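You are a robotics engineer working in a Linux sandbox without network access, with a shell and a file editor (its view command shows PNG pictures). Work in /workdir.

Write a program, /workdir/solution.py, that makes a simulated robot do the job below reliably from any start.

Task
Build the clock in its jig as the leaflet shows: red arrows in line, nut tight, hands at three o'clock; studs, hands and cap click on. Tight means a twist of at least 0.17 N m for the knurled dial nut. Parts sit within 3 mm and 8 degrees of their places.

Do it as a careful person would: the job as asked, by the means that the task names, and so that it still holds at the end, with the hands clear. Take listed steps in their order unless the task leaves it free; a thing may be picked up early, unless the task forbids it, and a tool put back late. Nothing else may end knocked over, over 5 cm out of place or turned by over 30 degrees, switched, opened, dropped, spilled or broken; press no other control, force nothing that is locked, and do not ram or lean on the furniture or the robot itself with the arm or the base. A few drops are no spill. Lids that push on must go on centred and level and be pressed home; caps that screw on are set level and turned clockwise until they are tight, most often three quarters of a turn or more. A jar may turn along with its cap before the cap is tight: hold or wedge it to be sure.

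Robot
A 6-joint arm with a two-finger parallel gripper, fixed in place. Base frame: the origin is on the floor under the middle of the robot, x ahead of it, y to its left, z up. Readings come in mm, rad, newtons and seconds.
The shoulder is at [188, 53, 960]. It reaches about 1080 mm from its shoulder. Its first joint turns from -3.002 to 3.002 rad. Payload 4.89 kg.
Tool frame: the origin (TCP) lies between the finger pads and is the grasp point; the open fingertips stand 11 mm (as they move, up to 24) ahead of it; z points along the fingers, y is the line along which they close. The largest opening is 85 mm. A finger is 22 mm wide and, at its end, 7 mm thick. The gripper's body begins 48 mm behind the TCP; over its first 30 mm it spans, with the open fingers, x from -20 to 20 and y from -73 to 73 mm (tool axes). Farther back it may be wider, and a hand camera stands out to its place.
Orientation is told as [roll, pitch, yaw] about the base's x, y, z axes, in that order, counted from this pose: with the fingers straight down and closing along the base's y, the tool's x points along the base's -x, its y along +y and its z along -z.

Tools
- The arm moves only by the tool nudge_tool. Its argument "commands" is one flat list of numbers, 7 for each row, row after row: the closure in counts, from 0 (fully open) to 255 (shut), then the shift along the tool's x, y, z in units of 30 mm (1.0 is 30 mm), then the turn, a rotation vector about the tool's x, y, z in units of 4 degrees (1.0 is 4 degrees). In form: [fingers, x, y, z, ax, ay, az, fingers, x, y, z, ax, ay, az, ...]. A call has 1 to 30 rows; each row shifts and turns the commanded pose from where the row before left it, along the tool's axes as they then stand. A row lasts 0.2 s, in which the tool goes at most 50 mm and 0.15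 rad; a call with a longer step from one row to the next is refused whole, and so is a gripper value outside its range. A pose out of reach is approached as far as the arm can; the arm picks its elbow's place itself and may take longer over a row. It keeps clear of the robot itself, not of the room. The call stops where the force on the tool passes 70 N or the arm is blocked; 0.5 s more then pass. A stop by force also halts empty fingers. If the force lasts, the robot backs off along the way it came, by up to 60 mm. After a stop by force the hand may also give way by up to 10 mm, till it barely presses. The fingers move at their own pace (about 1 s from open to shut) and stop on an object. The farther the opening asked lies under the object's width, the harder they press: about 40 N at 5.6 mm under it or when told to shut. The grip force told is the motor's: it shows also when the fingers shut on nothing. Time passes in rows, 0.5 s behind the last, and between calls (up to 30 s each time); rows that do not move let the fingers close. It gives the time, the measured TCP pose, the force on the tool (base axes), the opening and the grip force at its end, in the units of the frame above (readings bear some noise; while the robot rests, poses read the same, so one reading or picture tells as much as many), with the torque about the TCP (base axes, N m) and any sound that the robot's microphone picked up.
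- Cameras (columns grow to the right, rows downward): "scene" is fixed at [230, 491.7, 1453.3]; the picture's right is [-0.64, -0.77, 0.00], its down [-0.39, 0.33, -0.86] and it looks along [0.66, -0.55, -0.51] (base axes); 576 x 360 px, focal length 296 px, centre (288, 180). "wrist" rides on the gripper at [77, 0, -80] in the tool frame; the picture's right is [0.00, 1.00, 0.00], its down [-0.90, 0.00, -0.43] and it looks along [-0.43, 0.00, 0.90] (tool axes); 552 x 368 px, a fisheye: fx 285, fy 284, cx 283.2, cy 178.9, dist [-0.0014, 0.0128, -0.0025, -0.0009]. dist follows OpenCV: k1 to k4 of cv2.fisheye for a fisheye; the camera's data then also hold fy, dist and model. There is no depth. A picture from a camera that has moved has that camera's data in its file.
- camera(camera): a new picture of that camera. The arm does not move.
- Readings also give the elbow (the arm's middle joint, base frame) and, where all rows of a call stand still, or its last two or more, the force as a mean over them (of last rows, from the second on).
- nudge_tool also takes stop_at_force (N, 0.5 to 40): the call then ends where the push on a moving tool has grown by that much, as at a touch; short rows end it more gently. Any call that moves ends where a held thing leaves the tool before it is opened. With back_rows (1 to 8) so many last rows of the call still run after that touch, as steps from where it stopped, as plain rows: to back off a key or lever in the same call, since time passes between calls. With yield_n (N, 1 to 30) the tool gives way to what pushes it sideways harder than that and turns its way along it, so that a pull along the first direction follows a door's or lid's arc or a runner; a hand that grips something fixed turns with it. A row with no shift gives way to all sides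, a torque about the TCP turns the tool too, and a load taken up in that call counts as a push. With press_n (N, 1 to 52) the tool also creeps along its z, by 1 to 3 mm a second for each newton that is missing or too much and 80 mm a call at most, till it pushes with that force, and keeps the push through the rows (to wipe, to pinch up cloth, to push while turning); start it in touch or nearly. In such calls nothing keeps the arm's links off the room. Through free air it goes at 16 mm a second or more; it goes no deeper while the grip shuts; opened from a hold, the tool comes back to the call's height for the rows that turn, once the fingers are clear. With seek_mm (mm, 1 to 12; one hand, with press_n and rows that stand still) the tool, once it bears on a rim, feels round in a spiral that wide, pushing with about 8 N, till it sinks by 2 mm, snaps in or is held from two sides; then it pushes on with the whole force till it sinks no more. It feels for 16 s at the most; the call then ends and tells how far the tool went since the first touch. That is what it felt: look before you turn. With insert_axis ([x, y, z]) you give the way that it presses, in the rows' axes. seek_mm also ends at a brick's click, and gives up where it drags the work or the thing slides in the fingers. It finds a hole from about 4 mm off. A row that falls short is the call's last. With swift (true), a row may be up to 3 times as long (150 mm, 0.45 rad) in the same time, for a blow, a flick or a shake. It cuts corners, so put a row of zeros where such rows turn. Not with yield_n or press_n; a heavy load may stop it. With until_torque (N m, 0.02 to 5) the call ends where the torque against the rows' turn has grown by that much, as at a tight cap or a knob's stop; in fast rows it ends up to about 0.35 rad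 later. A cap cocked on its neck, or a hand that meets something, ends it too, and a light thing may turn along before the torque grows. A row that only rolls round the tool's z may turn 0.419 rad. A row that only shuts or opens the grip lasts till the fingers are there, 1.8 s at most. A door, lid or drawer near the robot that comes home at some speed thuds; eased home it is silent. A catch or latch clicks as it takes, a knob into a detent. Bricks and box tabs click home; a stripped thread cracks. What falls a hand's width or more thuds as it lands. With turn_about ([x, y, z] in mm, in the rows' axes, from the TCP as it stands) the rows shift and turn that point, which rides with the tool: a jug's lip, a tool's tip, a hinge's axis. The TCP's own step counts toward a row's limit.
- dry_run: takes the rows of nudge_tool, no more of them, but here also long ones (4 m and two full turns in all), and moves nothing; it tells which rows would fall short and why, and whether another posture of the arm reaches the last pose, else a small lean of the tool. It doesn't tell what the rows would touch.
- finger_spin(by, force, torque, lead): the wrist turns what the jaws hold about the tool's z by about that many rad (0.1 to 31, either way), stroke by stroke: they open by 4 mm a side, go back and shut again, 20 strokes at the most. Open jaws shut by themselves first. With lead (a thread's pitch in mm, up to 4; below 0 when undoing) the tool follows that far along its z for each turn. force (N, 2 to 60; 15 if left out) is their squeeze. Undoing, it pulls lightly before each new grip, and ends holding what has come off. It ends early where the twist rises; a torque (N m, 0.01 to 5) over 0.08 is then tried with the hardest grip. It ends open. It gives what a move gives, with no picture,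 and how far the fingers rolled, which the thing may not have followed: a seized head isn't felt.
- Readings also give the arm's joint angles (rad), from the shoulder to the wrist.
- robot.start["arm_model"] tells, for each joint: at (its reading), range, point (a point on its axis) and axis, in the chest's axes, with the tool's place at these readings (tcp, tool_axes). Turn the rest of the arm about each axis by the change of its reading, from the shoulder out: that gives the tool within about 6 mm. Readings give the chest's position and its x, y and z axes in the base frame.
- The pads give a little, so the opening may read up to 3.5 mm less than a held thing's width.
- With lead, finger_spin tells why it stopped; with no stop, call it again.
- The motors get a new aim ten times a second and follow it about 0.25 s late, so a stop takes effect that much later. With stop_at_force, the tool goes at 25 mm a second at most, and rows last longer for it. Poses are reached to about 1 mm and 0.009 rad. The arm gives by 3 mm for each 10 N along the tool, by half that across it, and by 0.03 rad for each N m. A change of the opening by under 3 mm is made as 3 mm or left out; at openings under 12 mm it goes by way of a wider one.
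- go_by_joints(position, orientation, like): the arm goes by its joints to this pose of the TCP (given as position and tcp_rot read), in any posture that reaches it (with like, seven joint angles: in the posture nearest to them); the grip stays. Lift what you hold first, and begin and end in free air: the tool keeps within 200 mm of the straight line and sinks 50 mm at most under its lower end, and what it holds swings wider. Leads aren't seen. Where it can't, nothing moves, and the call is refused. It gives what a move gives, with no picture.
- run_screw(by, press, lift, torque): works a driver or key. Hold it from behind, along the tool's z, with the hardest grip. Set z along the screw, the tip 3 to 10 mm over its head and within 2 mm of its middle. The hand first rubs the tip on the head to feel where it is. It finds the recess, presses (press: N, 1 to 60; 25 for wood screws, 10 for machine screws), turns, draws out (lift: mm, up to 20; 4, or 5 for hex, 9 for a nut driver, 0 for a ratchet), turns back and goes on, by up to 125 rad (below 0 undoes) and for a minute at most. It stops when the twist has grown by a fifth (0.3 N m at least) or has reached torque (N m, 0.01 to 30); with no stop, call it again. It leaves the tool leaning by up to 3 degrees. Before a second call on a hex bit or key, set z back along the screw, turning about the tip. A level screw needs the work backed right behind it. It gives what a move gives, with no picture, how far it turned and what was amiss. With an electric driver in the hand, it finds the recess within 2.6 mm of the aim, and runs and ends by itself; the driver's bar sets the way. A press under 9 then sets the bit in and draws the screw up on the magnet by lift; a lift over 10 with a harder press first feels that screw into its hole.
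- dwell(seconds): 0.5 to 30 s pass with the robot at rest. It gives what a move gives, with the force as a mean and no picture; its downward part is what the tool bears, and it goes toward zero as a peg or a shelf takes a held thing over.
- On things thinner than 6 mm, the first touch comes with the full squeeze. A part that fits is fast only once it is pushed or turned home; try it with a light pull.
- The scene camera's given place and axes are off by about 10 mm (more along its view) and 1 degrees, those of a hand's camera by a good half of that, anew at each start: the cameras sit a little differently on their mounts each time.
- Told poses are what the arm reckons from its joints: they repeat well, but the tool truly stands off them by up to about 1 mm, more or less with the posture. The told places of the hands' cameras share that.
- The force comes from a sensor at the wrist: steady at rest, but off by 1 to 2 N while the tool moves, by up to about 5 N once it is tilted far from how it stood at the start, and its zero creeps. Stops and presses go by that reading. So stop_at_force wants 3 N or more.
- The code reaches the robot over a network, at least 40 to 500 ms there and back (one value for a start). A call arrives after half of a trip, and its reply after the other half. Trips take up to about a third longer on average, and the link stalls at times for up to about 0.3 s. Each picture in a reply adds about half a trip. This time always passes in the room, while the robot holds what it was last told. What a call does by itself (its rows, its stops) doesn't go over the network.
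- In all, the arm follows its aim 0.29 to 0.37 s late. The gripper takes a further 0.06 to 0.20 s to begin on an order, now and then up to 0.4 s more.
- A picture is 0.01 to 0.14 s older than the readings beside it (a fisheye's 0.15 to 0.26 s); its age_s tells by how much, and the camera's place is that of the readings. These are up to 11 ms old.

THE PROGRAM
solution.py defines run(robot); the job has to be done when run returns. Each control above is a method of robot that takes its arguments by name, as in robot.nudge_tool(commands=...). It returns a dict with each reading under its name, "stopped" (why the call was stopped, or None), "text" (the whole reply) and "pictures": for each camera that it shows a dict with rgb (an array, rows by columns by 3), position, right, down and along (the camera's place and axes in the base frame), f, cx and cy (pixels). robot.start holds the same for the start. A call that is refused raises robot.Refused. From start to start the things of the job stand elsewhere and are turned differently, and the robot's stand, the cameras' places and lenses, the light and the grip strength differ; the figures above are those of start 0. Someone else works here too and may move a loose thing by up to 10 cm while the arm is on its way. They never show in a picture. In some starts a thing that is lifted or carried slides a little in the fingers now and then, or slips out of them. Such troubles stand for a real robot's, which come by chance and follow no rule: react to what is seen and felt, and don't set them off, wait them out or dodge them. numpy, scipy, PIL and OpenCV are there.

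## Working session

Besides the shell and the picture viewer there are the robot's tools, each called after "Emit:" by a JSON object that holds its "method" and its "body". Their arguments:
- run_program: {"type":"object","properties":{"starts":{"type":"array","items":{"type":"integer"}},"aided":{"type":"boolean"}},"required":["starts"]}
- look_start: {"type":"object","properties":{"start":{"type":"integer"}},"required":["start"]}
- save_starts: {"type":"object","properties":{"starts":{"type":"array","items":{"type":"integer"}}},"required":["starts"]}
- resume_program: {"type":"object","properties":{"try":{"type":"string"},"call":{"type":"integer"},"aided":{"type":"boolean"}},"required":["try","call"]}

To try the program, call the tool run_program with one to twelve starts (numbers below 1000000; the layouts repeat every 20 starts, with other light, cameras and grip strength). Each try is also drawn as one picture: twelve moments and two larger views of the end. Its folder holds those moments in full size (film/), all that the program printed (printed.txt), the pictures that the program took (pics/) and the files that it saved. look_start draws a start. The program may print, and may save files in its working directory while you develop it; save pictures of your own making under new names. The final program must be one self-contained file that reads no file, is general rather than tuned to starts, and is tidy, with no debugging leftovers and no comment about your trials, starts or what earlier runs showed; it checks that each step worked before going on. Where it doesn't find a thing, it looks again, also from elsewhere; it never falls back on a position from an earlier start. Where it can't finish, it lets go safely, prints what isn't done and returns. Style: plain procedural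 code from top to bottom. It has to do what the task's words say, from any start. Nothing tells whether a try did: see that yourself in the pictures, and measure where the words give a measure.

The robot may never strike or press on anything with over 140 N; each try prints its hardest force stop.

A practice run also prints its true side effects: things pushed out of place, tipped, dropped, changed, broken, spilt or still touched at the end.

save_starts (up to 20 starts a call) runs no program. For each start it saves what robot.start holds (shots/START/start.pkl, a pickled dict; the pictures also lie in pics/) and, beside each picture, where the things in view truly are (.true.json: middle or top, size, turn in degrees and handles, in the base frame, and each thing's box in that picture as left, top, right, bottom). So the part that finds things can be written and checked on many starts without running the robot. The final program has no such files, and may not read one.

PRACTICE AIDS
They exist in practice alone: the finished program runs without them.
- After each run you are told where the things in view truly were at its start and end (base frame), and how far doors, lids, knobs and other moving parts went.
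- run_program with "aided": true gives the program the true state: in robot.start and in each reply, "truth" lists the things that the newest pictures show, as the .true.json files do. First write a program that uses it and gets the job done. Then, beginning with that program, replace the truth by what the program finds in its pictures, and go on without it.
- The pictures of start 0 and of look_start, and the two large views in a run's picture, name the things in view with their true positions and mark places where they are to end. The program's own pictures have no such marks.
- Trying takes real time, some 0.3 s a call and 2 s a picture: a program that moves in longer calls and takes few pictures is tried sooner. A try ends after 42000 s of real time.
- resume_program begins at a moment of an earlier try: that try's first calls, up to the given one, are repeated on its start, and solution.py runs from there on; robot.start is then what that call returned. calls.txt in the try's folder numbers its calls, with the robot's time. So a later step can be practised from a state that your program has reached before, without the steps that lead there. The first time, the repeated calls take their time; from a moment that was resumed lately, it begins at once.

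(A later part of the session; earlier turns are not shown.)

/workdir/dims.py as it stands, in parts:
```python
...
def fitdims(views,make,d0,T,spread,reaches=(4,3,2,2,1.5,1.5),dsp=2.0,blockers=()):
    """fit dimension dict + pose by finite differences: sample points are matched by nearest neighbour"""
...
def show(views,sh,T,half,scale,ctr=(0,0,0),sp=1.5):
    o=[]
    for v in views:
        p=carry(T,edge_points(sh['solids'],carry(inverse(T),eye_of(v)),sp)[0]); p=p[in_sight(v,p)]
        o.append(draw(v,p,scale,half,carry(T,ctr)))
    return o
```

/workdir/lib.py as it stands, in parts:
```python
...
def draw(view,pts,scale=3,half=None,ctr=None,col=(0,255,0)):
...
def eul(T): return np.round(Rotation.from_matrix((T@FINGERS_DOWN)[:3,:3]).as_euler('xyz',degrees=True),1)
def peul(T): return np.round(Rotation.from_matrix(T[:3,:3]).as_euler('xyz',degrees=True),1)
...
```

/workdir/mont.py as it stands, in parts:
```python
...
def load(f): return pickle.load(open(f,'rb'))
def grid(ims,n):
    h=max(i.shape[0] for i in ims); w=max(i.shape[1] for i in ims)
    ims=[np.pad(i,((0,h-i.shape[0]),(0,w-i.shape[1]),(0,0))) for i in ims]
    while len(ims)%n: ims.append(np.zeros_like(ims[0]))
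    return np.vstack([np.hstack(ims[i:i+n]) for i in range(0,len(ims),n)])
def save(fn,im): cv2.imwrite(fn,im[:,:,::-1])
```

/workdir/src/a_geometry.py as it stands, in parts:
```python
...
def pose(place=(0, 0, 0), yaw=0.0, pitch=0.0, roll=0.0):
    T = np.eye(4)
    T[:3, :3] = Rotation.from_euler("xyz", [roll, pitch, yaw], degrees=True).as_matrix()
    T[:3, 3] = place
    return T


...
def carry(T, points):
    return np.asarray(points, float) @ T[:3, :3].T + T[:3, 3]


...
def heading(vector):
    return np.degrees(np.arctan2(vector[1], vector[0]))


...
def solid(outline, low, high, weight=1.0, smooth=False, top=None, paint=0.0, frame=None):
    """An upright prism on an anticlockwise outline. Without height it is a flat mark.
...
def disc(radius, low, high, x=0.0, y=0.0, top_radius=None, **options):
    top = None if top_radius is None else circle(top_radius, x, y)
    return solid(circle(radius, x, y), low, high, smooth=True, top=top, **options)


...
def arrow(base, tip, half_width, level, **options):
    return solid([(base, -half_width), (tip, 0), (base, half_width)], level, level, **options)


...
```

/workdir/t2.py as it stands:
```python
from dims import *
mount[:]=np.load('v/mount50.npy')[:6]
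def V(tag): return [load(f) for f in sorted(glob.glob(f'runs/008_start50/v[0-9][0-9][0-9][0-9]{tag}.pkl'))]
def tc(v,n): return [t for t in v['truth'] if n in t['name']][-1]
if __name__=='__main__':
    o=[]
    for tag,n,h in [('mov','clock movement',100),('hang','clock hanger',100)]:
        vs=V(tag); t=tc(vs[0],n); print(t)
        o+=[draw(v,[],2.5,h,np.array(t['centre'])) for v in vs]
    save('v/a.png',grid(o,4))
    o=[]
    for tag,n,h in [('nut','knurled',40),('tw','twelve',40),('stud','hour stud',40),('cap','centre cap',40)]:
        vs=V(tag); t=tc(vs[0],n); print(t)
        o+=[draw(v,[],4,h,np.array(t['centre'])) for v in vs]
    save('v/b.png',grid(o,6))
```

View /workdir/v/a.png

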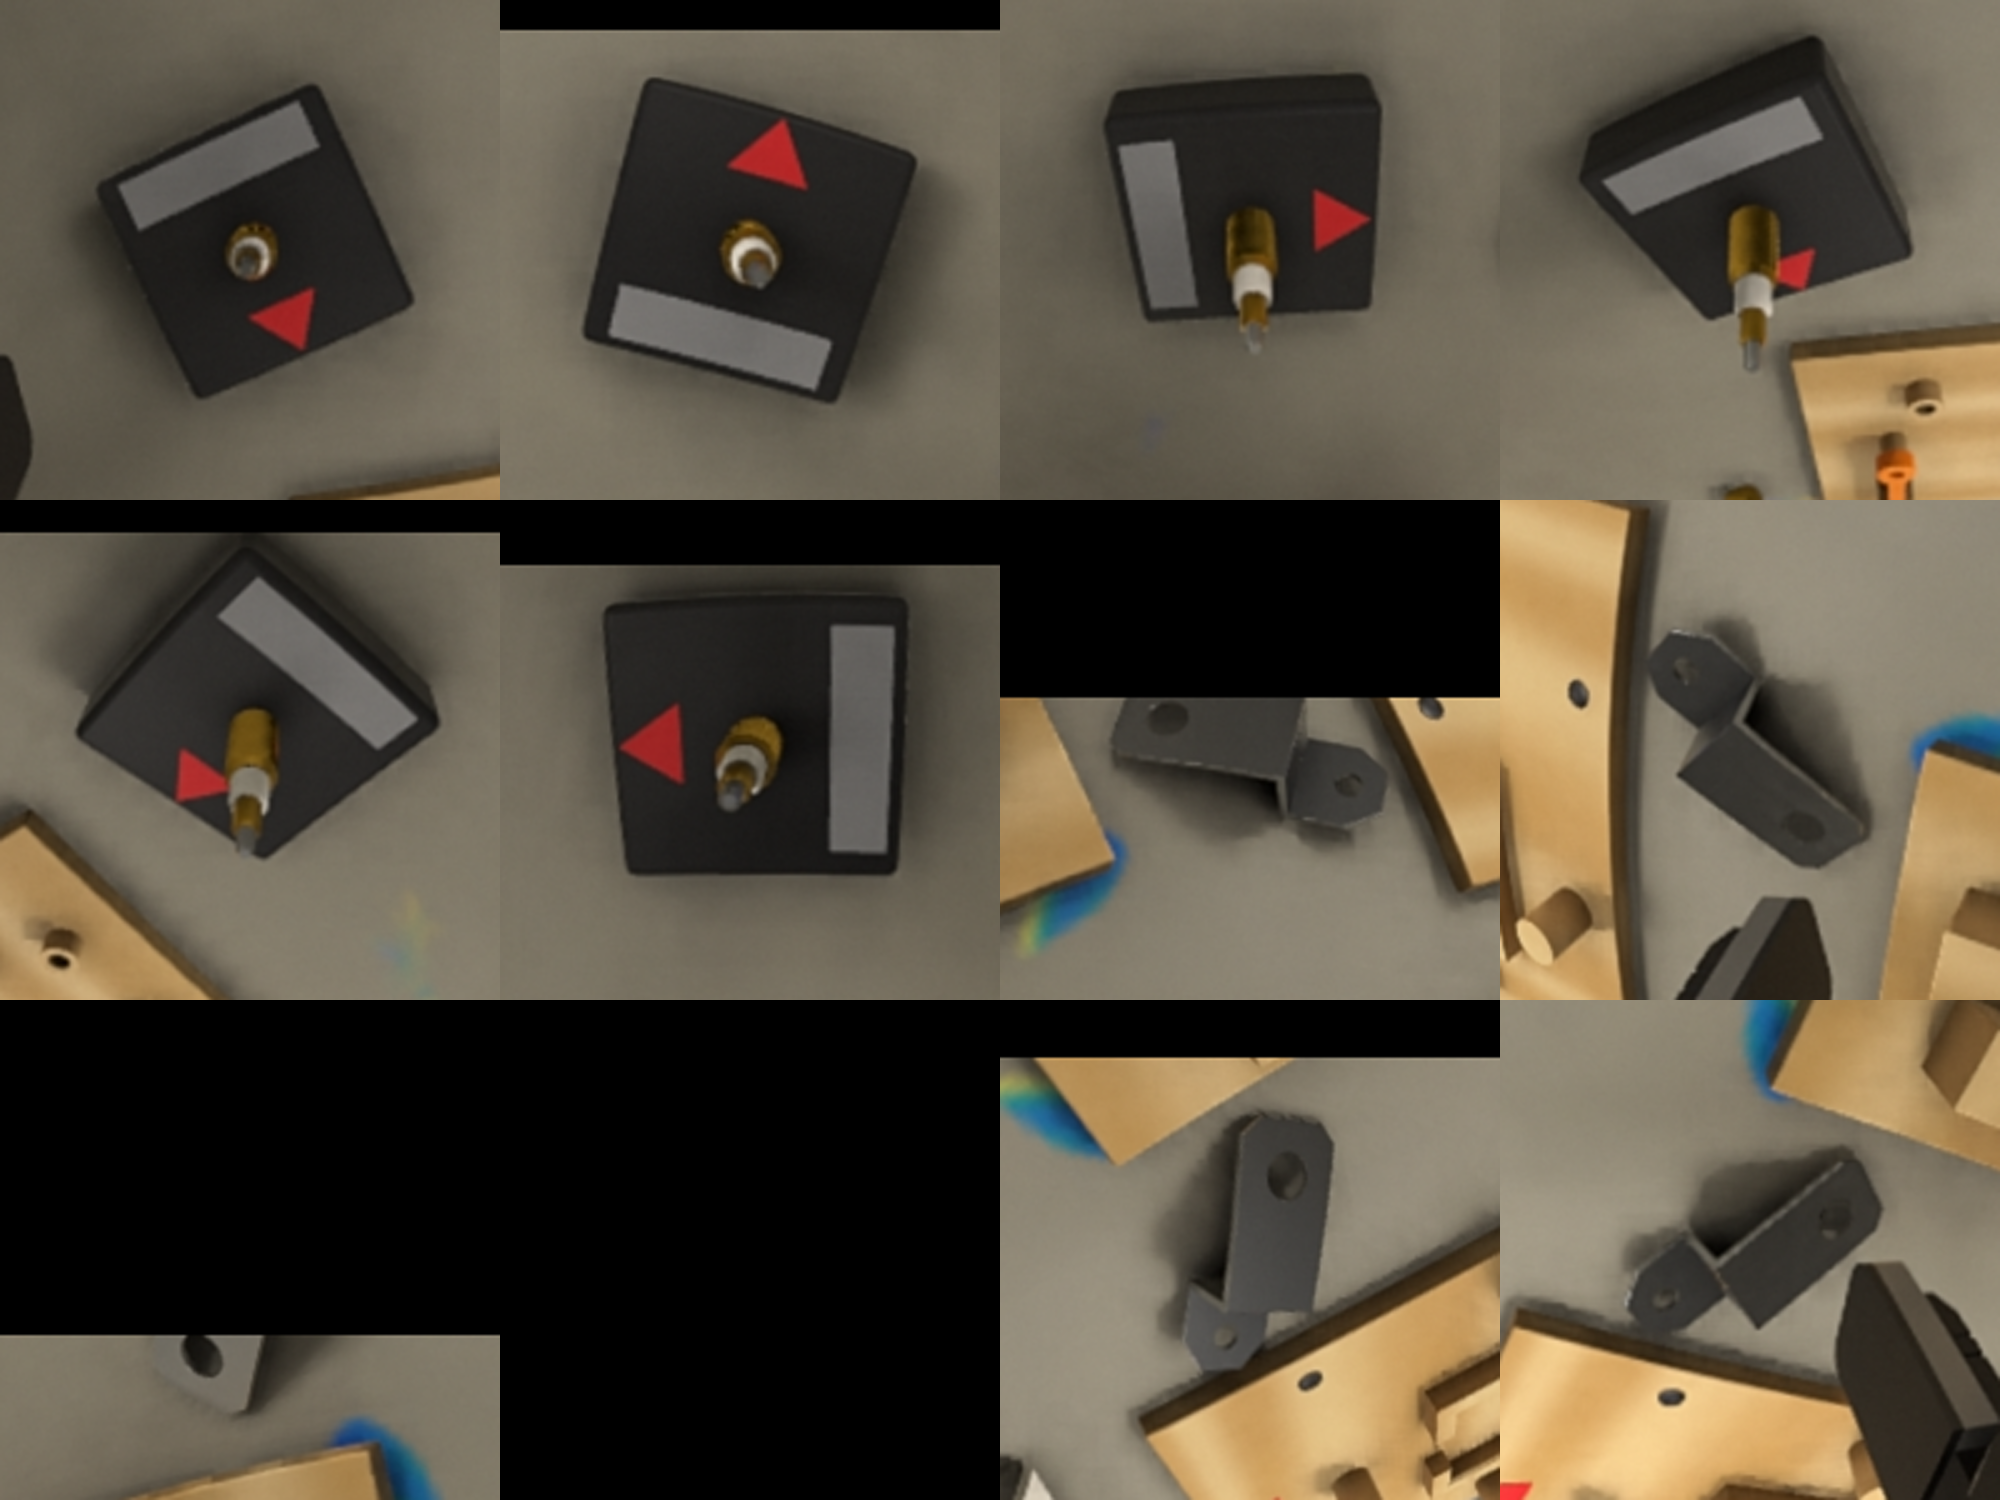

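View /workdir/v/b.png

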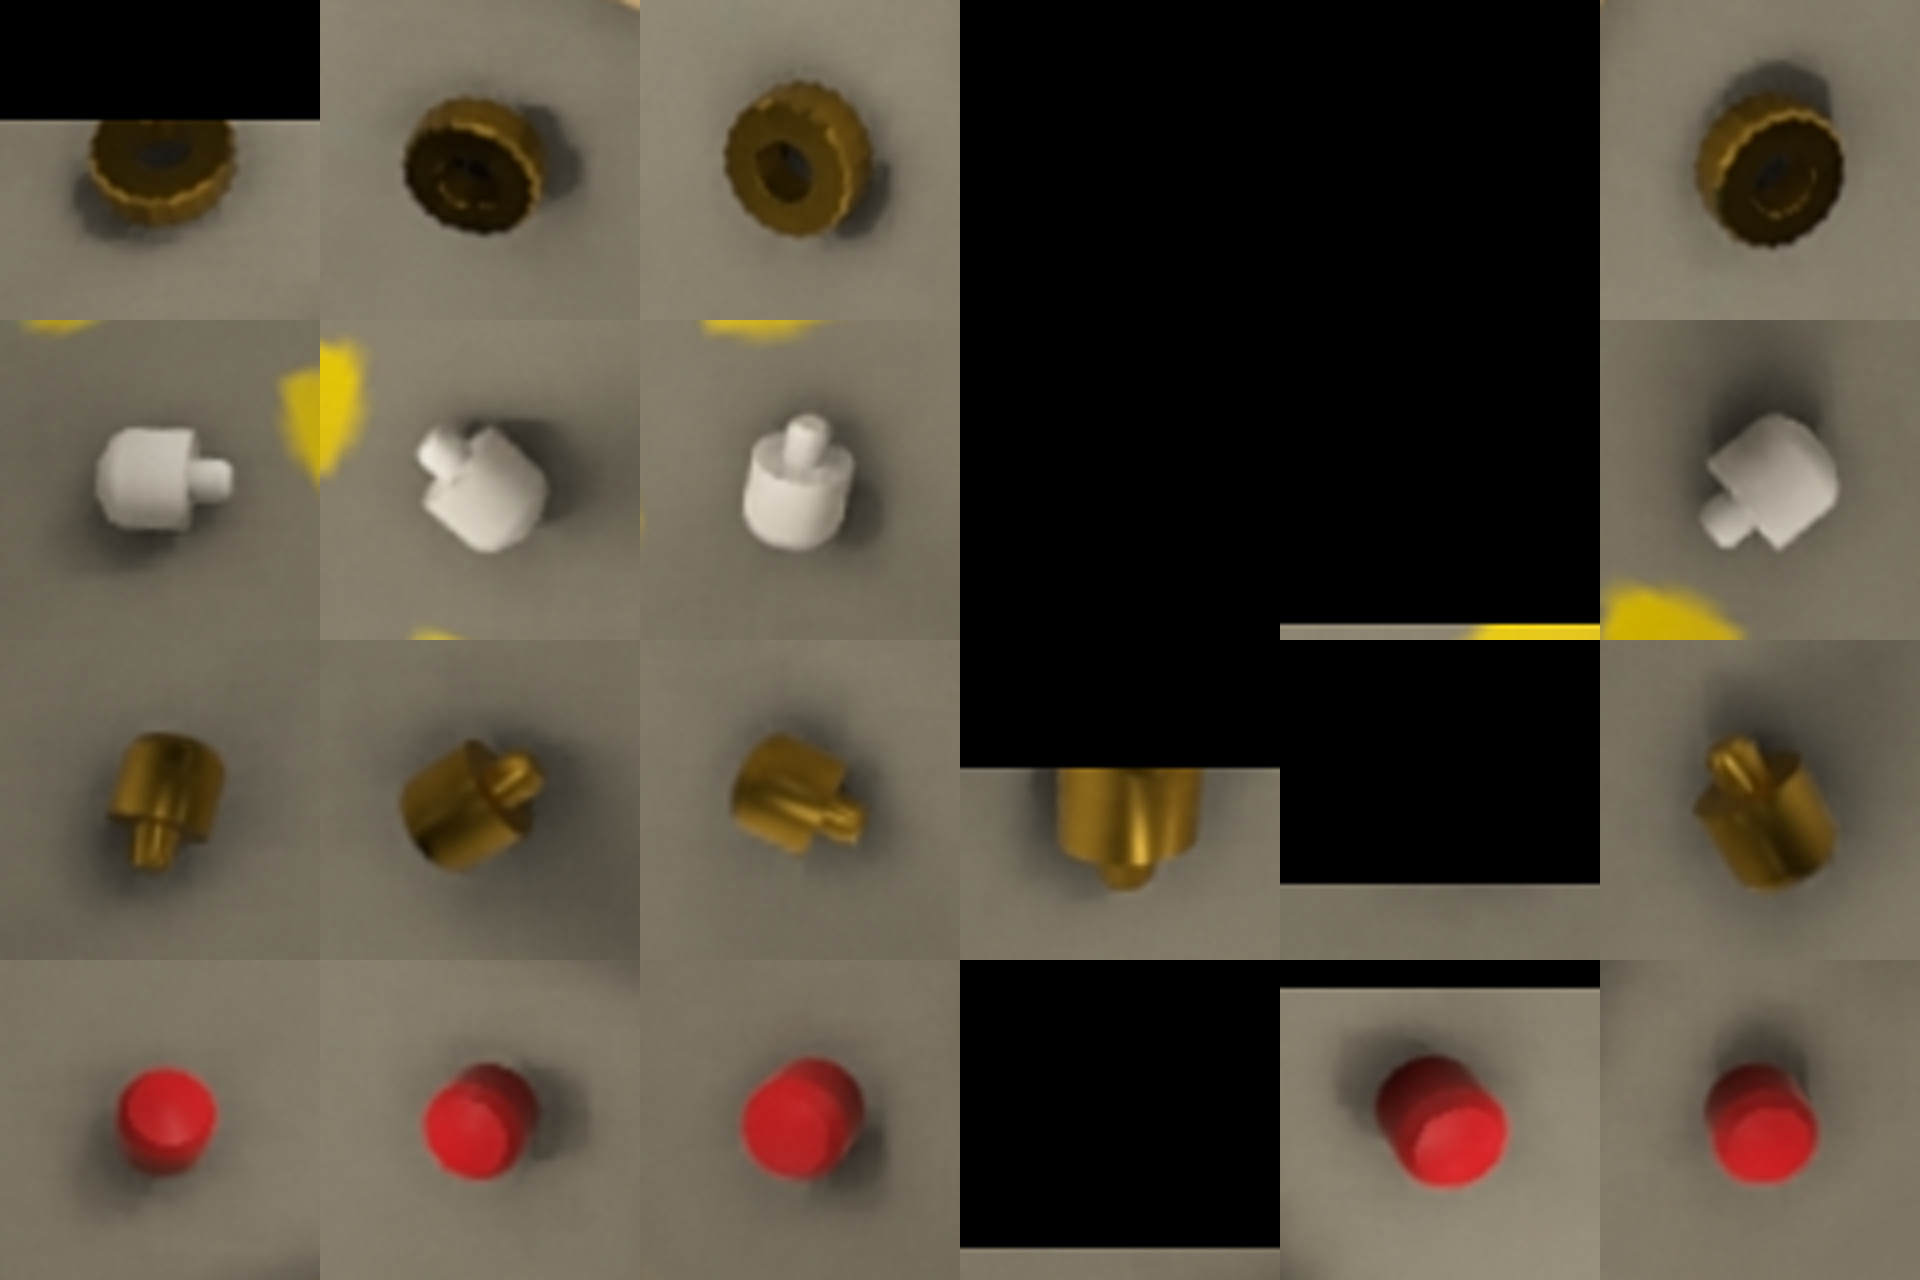

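```bash
cd /workdir && cat > t3.py <<'EOF'
from dims import *
for f in sorted(glob.glob('runs/008_start50/v*.pkl')):
    v=load(f); print(f[-14:],v['tool'][:3,3]-v['aim'][:3,3],eul(v['tool']),eul(v['aim']))
EOF
python3 t3.py | sed -n 1,30p; sed -n 1,14p runs/008_start50/calls.txt | cut -c1-300; sed -n 1,14p runs/008_start50/log.txt | cut -c1-200
```

```text
rt50/v0003.pkl [0.  0.2 0. ] [0.1 0.1 0. ] [ 0. -0.  0.]
v0009board.pkl [0.11 0.57 0.44] [ 0.2 20.   0.1] [ 0. 20.  0.]
v0015board.pkl [ 0.3  -0.55 -0.19] [  -0.1   -0.2 -140. ] [   0.   -0. -140.]
v0020board.pkl [-0.32 -0.25  0.26] [ -0.  -25.3 -70.1] [  0. -25. -70.]
v0025board.pkl [-0.01  0.55  0.04] [ 0.  -9.9 -0.2] [ -0. -10.   0.]
v0030board.pkl [-0.3   0.5  -0.39] [  0.1 -25.   69.9] [  0. -25.  70.]
v0035board.pkl [ 2.36 -2.36 -0.12] [ -0.5  -1.3 125.4] [  0.  -0. 130.]
0/v0041mov.pkl [-8.35  5.1  -2.3 ] [ 1.4 20.4 -3.7] [-0. 20.  0.]
0/v0047mov.pkl [-9.71  9.73 -3.15] [  -1.2    0.8 -144.5] [   0.    0. -140.]
0/v0052mov.pkl [-7.67  6.07 -2.94] [ -0.1 -23.6 -74.1] [ -0. -25. -70.]
0/v0057mov.pkl [-6.75  6.81 -2.7 ] [  1.8 -34.7  -5.1] [  0. -35.  -0.]
0/v0062mov.pkl [-6.54  6.29 -2.13] [  1.2 -26.2  65.1] [  0. -25.  70.]
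0/v0067mov.pkl [ 6.37  7.58 -1.26] [ -2.2  -7.4 110.4] [  0.   0. 130.]
/v0073hang.pkl [ 64.36 -77.91  13.37] [  8.1  22.9 -16.7] [-0. 20.  0.]
/v0079hang.pkl [ 57.12 -51.27  13.  ] [  -7.4    2.4 -160. ] [   0.    0. -140.]
/v0084hang.pkl [ 57.24 -71.9   10.96] [ -0.7 -17.1 -89.7] [ -0. -25. -70.]
/v0089hang.pkl [ 66.02 -75.84  14.72] [  8.5 -31.6 -24.6] [  0. -35.   0.]
/v0094hang.pkl [ 74.12 -75.13  17.3 ] [  6.1 -30.8  47.6] [  0. -25.  70.]
/v0099hang.pkl [ 81.88 -58.98  22.15] [ -2.3  -7.4 110.6] [  0.  -0. 130.]
0/v0105nut.pkl [109.28 -14.27  37.53] [  7.8  23.  -16.7] [-0. 20.  0.]
0/v0111nut.pkl [102.24  11.87  36.5 ] [  -7.4    2.3 -159.7] [   0.   -0. -140.]
0/v0116nut.pkl [102.61  -8.93  34.99] [ -0.5 -17.2 -89.5] [ -0. -25. -70.]
0/v0121nut.pkl [110.64 -12.19  38.13] [  8.3 -31.7 -24.2] [  0. -35.  -0.]
0/v0126nut.pkl [119.17 -11.85  41.07] [  6.2 -30.8  47.7] [  0. -25.  70.]
0/v0131nut.pkl [126.56   4.39  45.49] [ -2.4  -7.5 110.8] [  0.   0. 130.]
50/v0137tw.pkl [61.59 -3.06 18.99] [  7.9  22.8 -16.5] [-0. 20.  0.]
50/v0143tw.pkl [55.03 22.27 18.38] [  -7.4    2.5 -159.8] [   0.   -0. -140.]
50/v0148tw.pkl [55.14  1.94 17.13] [ -0.3 -17.2 -89.3] [  0. -25. -70.]
50/v0153tw.pkl [63.69 -1.97 20.08] [  8.7 -31.5 -24.3] [  0. -35.  -0.]
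50/v0158tw.pkl [72.03 -0.22 22.93] [  6.3 -30.6  47.6] [  0. -25.  70.]
1 3.2 s nudge_tool
2 4.3 s dwell
3 4.4 s camera
4 5.8 s nudge_tool
5 7.4 s nudge_tool
6 8.7 s nudge_tool
7 9.6 s nudge_tool
8 10.7 s dwell
9 10.8 s camera
10 11.8 s nudge_tool
11 13.1 s nudge_tool
12 17.7 s nudge_tool
13 18.6 s nudge_tool
14 19.7 s dwell
#1 3.2 nudge {} p=[479.7, -300.2, 949.9] F=[0.0, 0.1, 0.7] M=[-0.02, -0.01, 0.01] w=85.1/0.0  
#2 4.3 dwell  p=[480.0, -299.8, 950.0] F=[-0.07, 0.04, 0.99] M=[0.0, -0.01, 0.01] w=85.1/0.0  
#4 5.8 nudge {} p=[480.3, -300.1, 859.5] F=[-0.2, -0.4, 0.6] M=[0.05, -0.02, 0.01] w=85.1/0.0  
#5 7.4 nudge {} p=[627.0, -424.8, 859.8] F=[-0.2, -0.3, 0.4] M=[0.04, -0.03, 0.01] w=85.1/0.1  
#6 8.7 nudge {} p=[627.1, -424.6, 860.3] F=[1.4, 0.8, 1.8] M=[-0.09, 0.12, 0.04] w=85.1/0.0  
#7 9.6 nudge {} p=[627.0, -424.6, 842.8] F=[0.6, 1.1, 0.9] M=[-0.14, 0.04, 0.07] w=85.1/0.1  
#8 10.7 dwell  p=[626.9, -424.5, 843.0] F=[0.72, 0.77, 0.54] M=[-0.06, 0.07, 0.04] w=85.1/0.1  
#10 11.8 nudge {} p=[626.7, -424.4, 860.1] F=[1.0, 0.7, 0.6] M=[-0.09, 0.09, 0.03] w=85.1/0.0  
#11 13.1 nudge {} p=[569.5, -450.3, 860.1] F=[0.0, -0.7, 0.3] M=[0.08, 0.02, 0.01] w=85.1/0.2  
#12 17.7 nudge {} p=[569.7, -450.1, 859.7] F=[0.6, -0.3, 0.5] M=[0.04, 0.09, 0.0] w=85.1/0.0  
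#13 18.6 nudge {} p=[570.1, -450.2, 861.0] F=[0.0, -0.6, 0.5] M=[0.09, 0.0, 0.02] w=85.1/0.2  
#14 19.7 dwell  p=[570.1, -450.2, 860.9] F=[0.14, -0.66, 0.52] M=[0.11, 0.01, 0.01] w=85.1/0.0  
#16 20.8 nudge {} p=[569.8, -450.3, 859.7] F=[0.3, -0.3, 0.1] M=[0.05, 0.04, 0.0] w=85.1/0.0  
#17 23.6 nudge {} p=[594.2, -410.2, 860.1] F=[2.3, -1.2, -0.3] M=[0.16, 0.33, -0.08] w=85.1/0.1  
```

```bash
cd /workdir && cat > t3.py <<'EOF'
from t2 import *
o=[]
def mov(hw,h,r1,z1,r2,z2,r3,z3,r4,z4,ab,at,aw,l0,l1,lw):
    S=[box(-hw,hw,-hw,hw,0,h),disc(r1,h,z1),disc(r2,z1,z2),disc(r3,z2,z3),disc(r4,z3,z4),arrow(ab,at,aw,h+.2),box(l0,l1,-lw,lw,h+.2,h+.2)]
    return dict(solids=S,spacing=.7,shading=.5)
vs=V('mov')
sh,T=fitdims(vs,mov,dict(hw=28,h=18,r1=4.8,z1=36,r2=3.5,z2=44,r3=2.3,z3=51,r4=1.5,z4=57,ab=13,at=26,aw=7,l0=-25,l1=-14,lw=22),pose((474,-530,740),20),[2,2,.1,.1,.1,2])
o+=show(vs[2:5],sh,T,85,3.5,(0,0,25),1)
def hang(hw,x0,xb,t,hz,x1,c,c2,r1,r2,hx):
    S=[solid([(x0,-hw+c),(x0+c,-hw),(xb+t,-hw),(xb+t,hw),(x0+c,hw),(x0,hw-c)],0,t),box(xb,xb+t,-hw,hw,-hz,0),
       solid([(xb,-hw),(x1-c2,-hw),(x1,-hw+c2),(x1,hw-c2),(x1-c2,hw),(xb,hw)],-hz,-hz+t),disc(r1,t,t),disc(r2,-hz+t,-hz+t,x=hx)]
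    return dict(solids=S,spacing=1,shading=.5)
vs=[V('hang')[i] for i in (0,1,4,5)]
best=None
d0=dict(hw=12,x0=-12,xb=29,t=1.5,hz=17.5,x1=52,c=5,c2=7,r1=5,r2=2.5,hx=42)
for yaw in (53,-127):
    T0=pose((639,-280,745),yaw,-22)@pose((-20,0,8))
    T1,s=fit(vs,hang(**d0),T0,[3,3,2,3,3,3],(8,5,3,2)); print(yaw,s,T1[:3,3],peul(T1))
    if best is None or s>best[0]: best=(s,T1)
sh,T=fitdims(vs,hang,d0,best[1],[2,2,2,3,3,3])
o+=show(vs[1:],sh,T,85,3.5,(20,0,-8),1)
save('v/a.png',grid(o,3))
o=[]
def stud(r,h,r2,h2,rp,lp): return dict(solids=[disc(r,0,h),disc(r,h,h2,top_radius=r2),disc(rp,-lp,0)],spacing=.7,shading=.3)
vs=[V('tw')[i] for i in (0,1,2,5)]
for tag,vs,c,yaw in [('tw',vs,(424,-325,747),-114),('stud',[V('stud')[i] for i in (0,1,2,5)],(414,-379,747),147)]:
  d0=dict(r=7,h=9,r2=4,h2=12,rp=3,lp=6); best=None
  for y in range(0,360,15):
    T1,s=fit(vs,stud(**d0),pose(c,y,90)@pose((0,0,-3)),[2,2,1,3,3,10],(5,3,2))
    if best is None or s>best[0]: best=(s,T1)
  sh,T=fitdims(vs,stud,d0,best[1],[2,2,2,3,3,3]); print('axis heading',heading(T[:3,2]),'truth',yaw, 'centre',carry(T,(0,0,3)))
  o+=show(vs,sh,T,30,6,(0,0,3),1)
vs=[V('nut')[i] for i in (0,1,2,5)]
sh,T=fitdims(vs,lambda r,h,ri:dict(solids=[disc(r,0,h),disc(ri,h,h)],spacing=.7,shading=.3),dict(r=12,h=9,ri=5),pose((429,-182,740)),[2,2,.1,.1,.1,.1]); o+=show(vs,sh,T,30,6,(0,0,3),1)
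vs=[V('cap')[i] for i in (0,1,2,4,5)]
sh,T=fitdims(vs,lambda r,h,r2,h2:dict(solids=[disc(r,0,h),disc(r,h,h2,top_radius=r2)],spacing=.7,shading=.3),dict(r=6.5,h=9,r2=5,h2=11),pose((506,-356,740)),[2,2,.1,.1,.1,.1]); o+=show(vs[1:],sh,T,30,6,(0,0,3),1)
save('v/b.png',grid(o,4))
EOF
python3 t3.py
```

```text
{'hw': 27.44, 'h': 18.14, 'r1': 4.85, 'z1': 37.72, 'r2': 3.66, 'z2': 44.71, 'r3': 2.44, 'z3': 52.18, 'r4': 1.44, 'z4': 57.36, 'ab': 13.96, 'at': 26.23, 'aw': 8.19, 'l0': -25.12, 'l1': -13.89, 'lw': 22.12} 
 pose [ 473.94 -529.55  740.01] [ 0.04  0.03 19.5 ] support 0.77
53 0.6189302647766669 [ 625.57 -296.69  744.8 ] [  0.9 -22.5  52.7]
-127 0.16681086849077637 [ 652.36 -262.22  746.09] [  -3.5  -17.1 -129.1]
{'hw': 12.3, 'x0': -12.75, 'xb': 29.14, 't': 0.7, 'hz': 16.8, 'x1': 51.97, 'c': 4.46, 'c2': 8.31, 'r1': 4.99, 'r2': 2.78, 'hx': 43.04} 
 pose [ 625.18 -296.13  744.72] [  1.71 -23.07  50.95] support 0.66
{'r': 7.06, 'h': 9.55, 'r2': 3.88, 'h2': 12.12, 'rp': 2.83, 'lp': 5.56} 
 pose [ 425.24 -321.52  747.54] [-175.81   86.9    69.55] support 0.62
axis heading -114.64286955908983 truth -114 centre [ 424.   -324.24  747.37]
{'r': 6.66, 'h': 9.88, 'r2': 3.79, 'h2': 11.37, 'rp': 2.79, 'lp': 5.41} 
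 pose [ 416.8  -379.94  748.03] [-173.96   79.21  -24.49] support 0.69
axis heading 149.35812133145913 truth 147 centre [ 414.26 -378.44  747.48]
{'r': 11.83, 'h': 8.84, 'ri': 5.13} 
 pose [ 427.99 -181.33  740.01] [ 0. -0.  0.] support 0.75
{'r': 6.38, 'h': 8.19, 'r2': 5.13, 'h2': 10.65} 
 pose [ 506.02 -355.75  740.03] [0. 0. 0.] support 0.79
```

View /workdir/v/a.png

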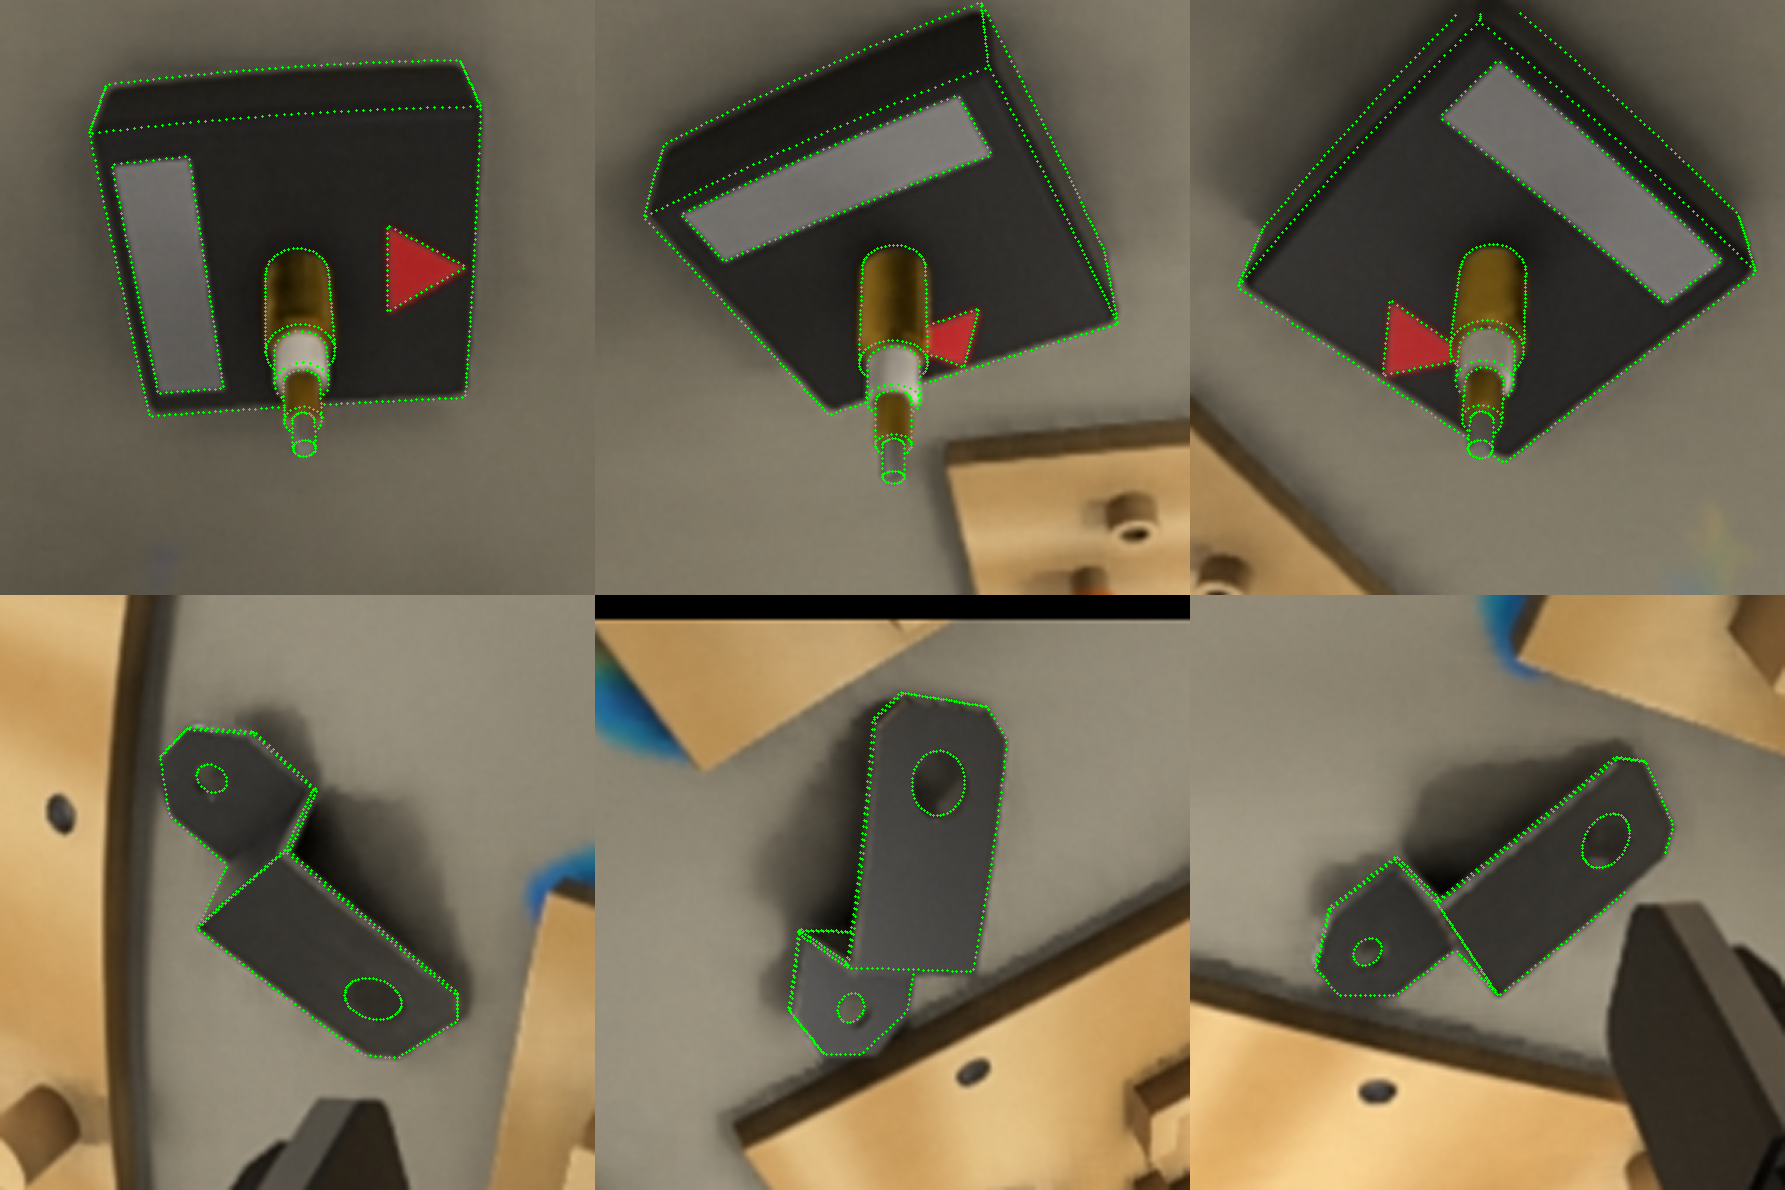

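View /workdir/v/b.png

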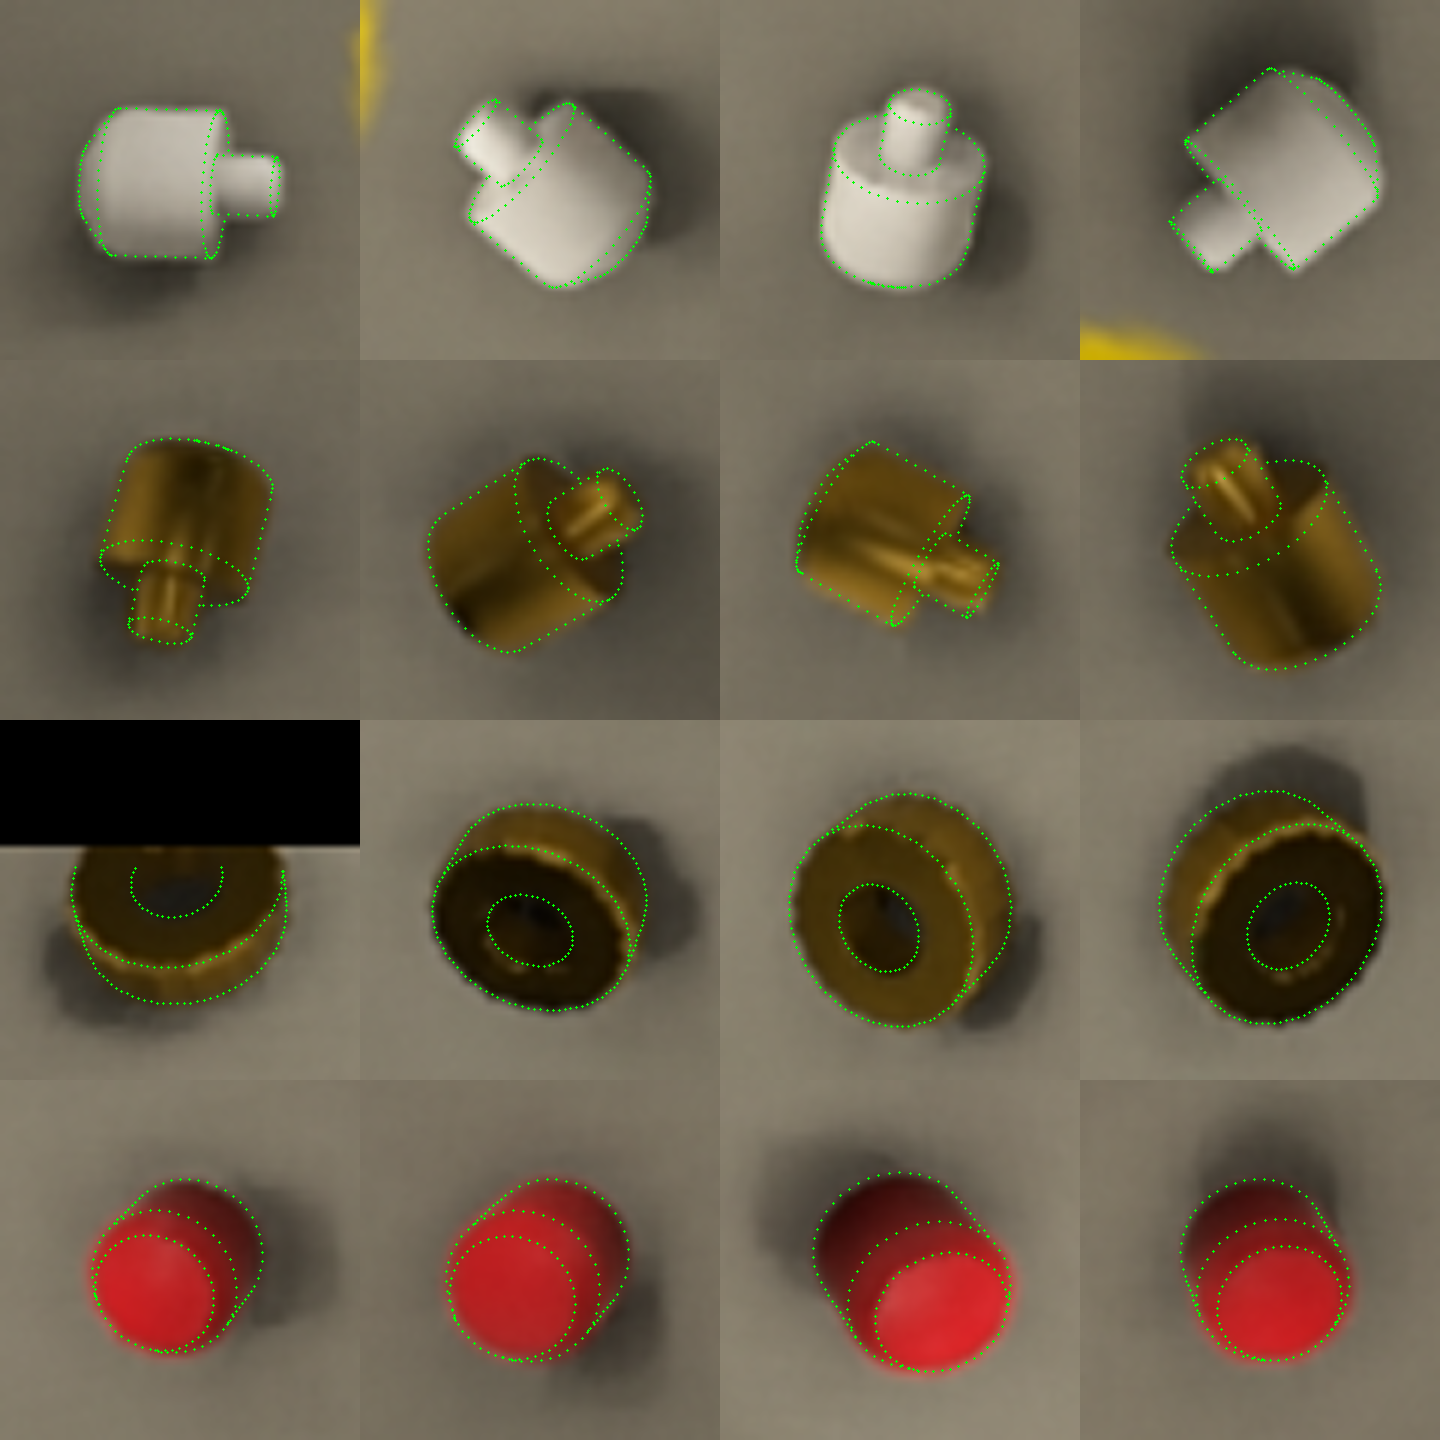

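```bash
cd /workdir
cat > t3.py <<'EOF'
from t2 import *
o=[]
for tag,n,h in [('hh','short hour',80),('mh','long minute',80)]:
    vs=V(tag); t=tc(vs[0],n); print(t)
    o+=[draw(v,[],3,h,np.array(t['centre'])) for v in vs]
save('v/a.png',grid([o[i] for i in (0,1,2,5,6,7,8,11)],4))
save('v/b.png',grid([draw(v,[],1.3) for v in V('board')[:4]+V('dial')[:2]],2))
EOF
python3 t3.py
```

```text
{'name': 'short hour hand', 'centre': [610.0, -418.0, 759.0], 'size': [50.0, 13.0, 7.0], 'yaw': -87.0, 'tilt': 0, 'foot_top_z': [756.0, 763.0]}
{'name': 'long minute hand', 'centre': [622.0, -494.0, 759.0], 'size': [13.0, 66.0, 7.0], 'yaw': -87.0, 'tilt': 0, 'foot_top_z': [756.0, 763.0]}
```

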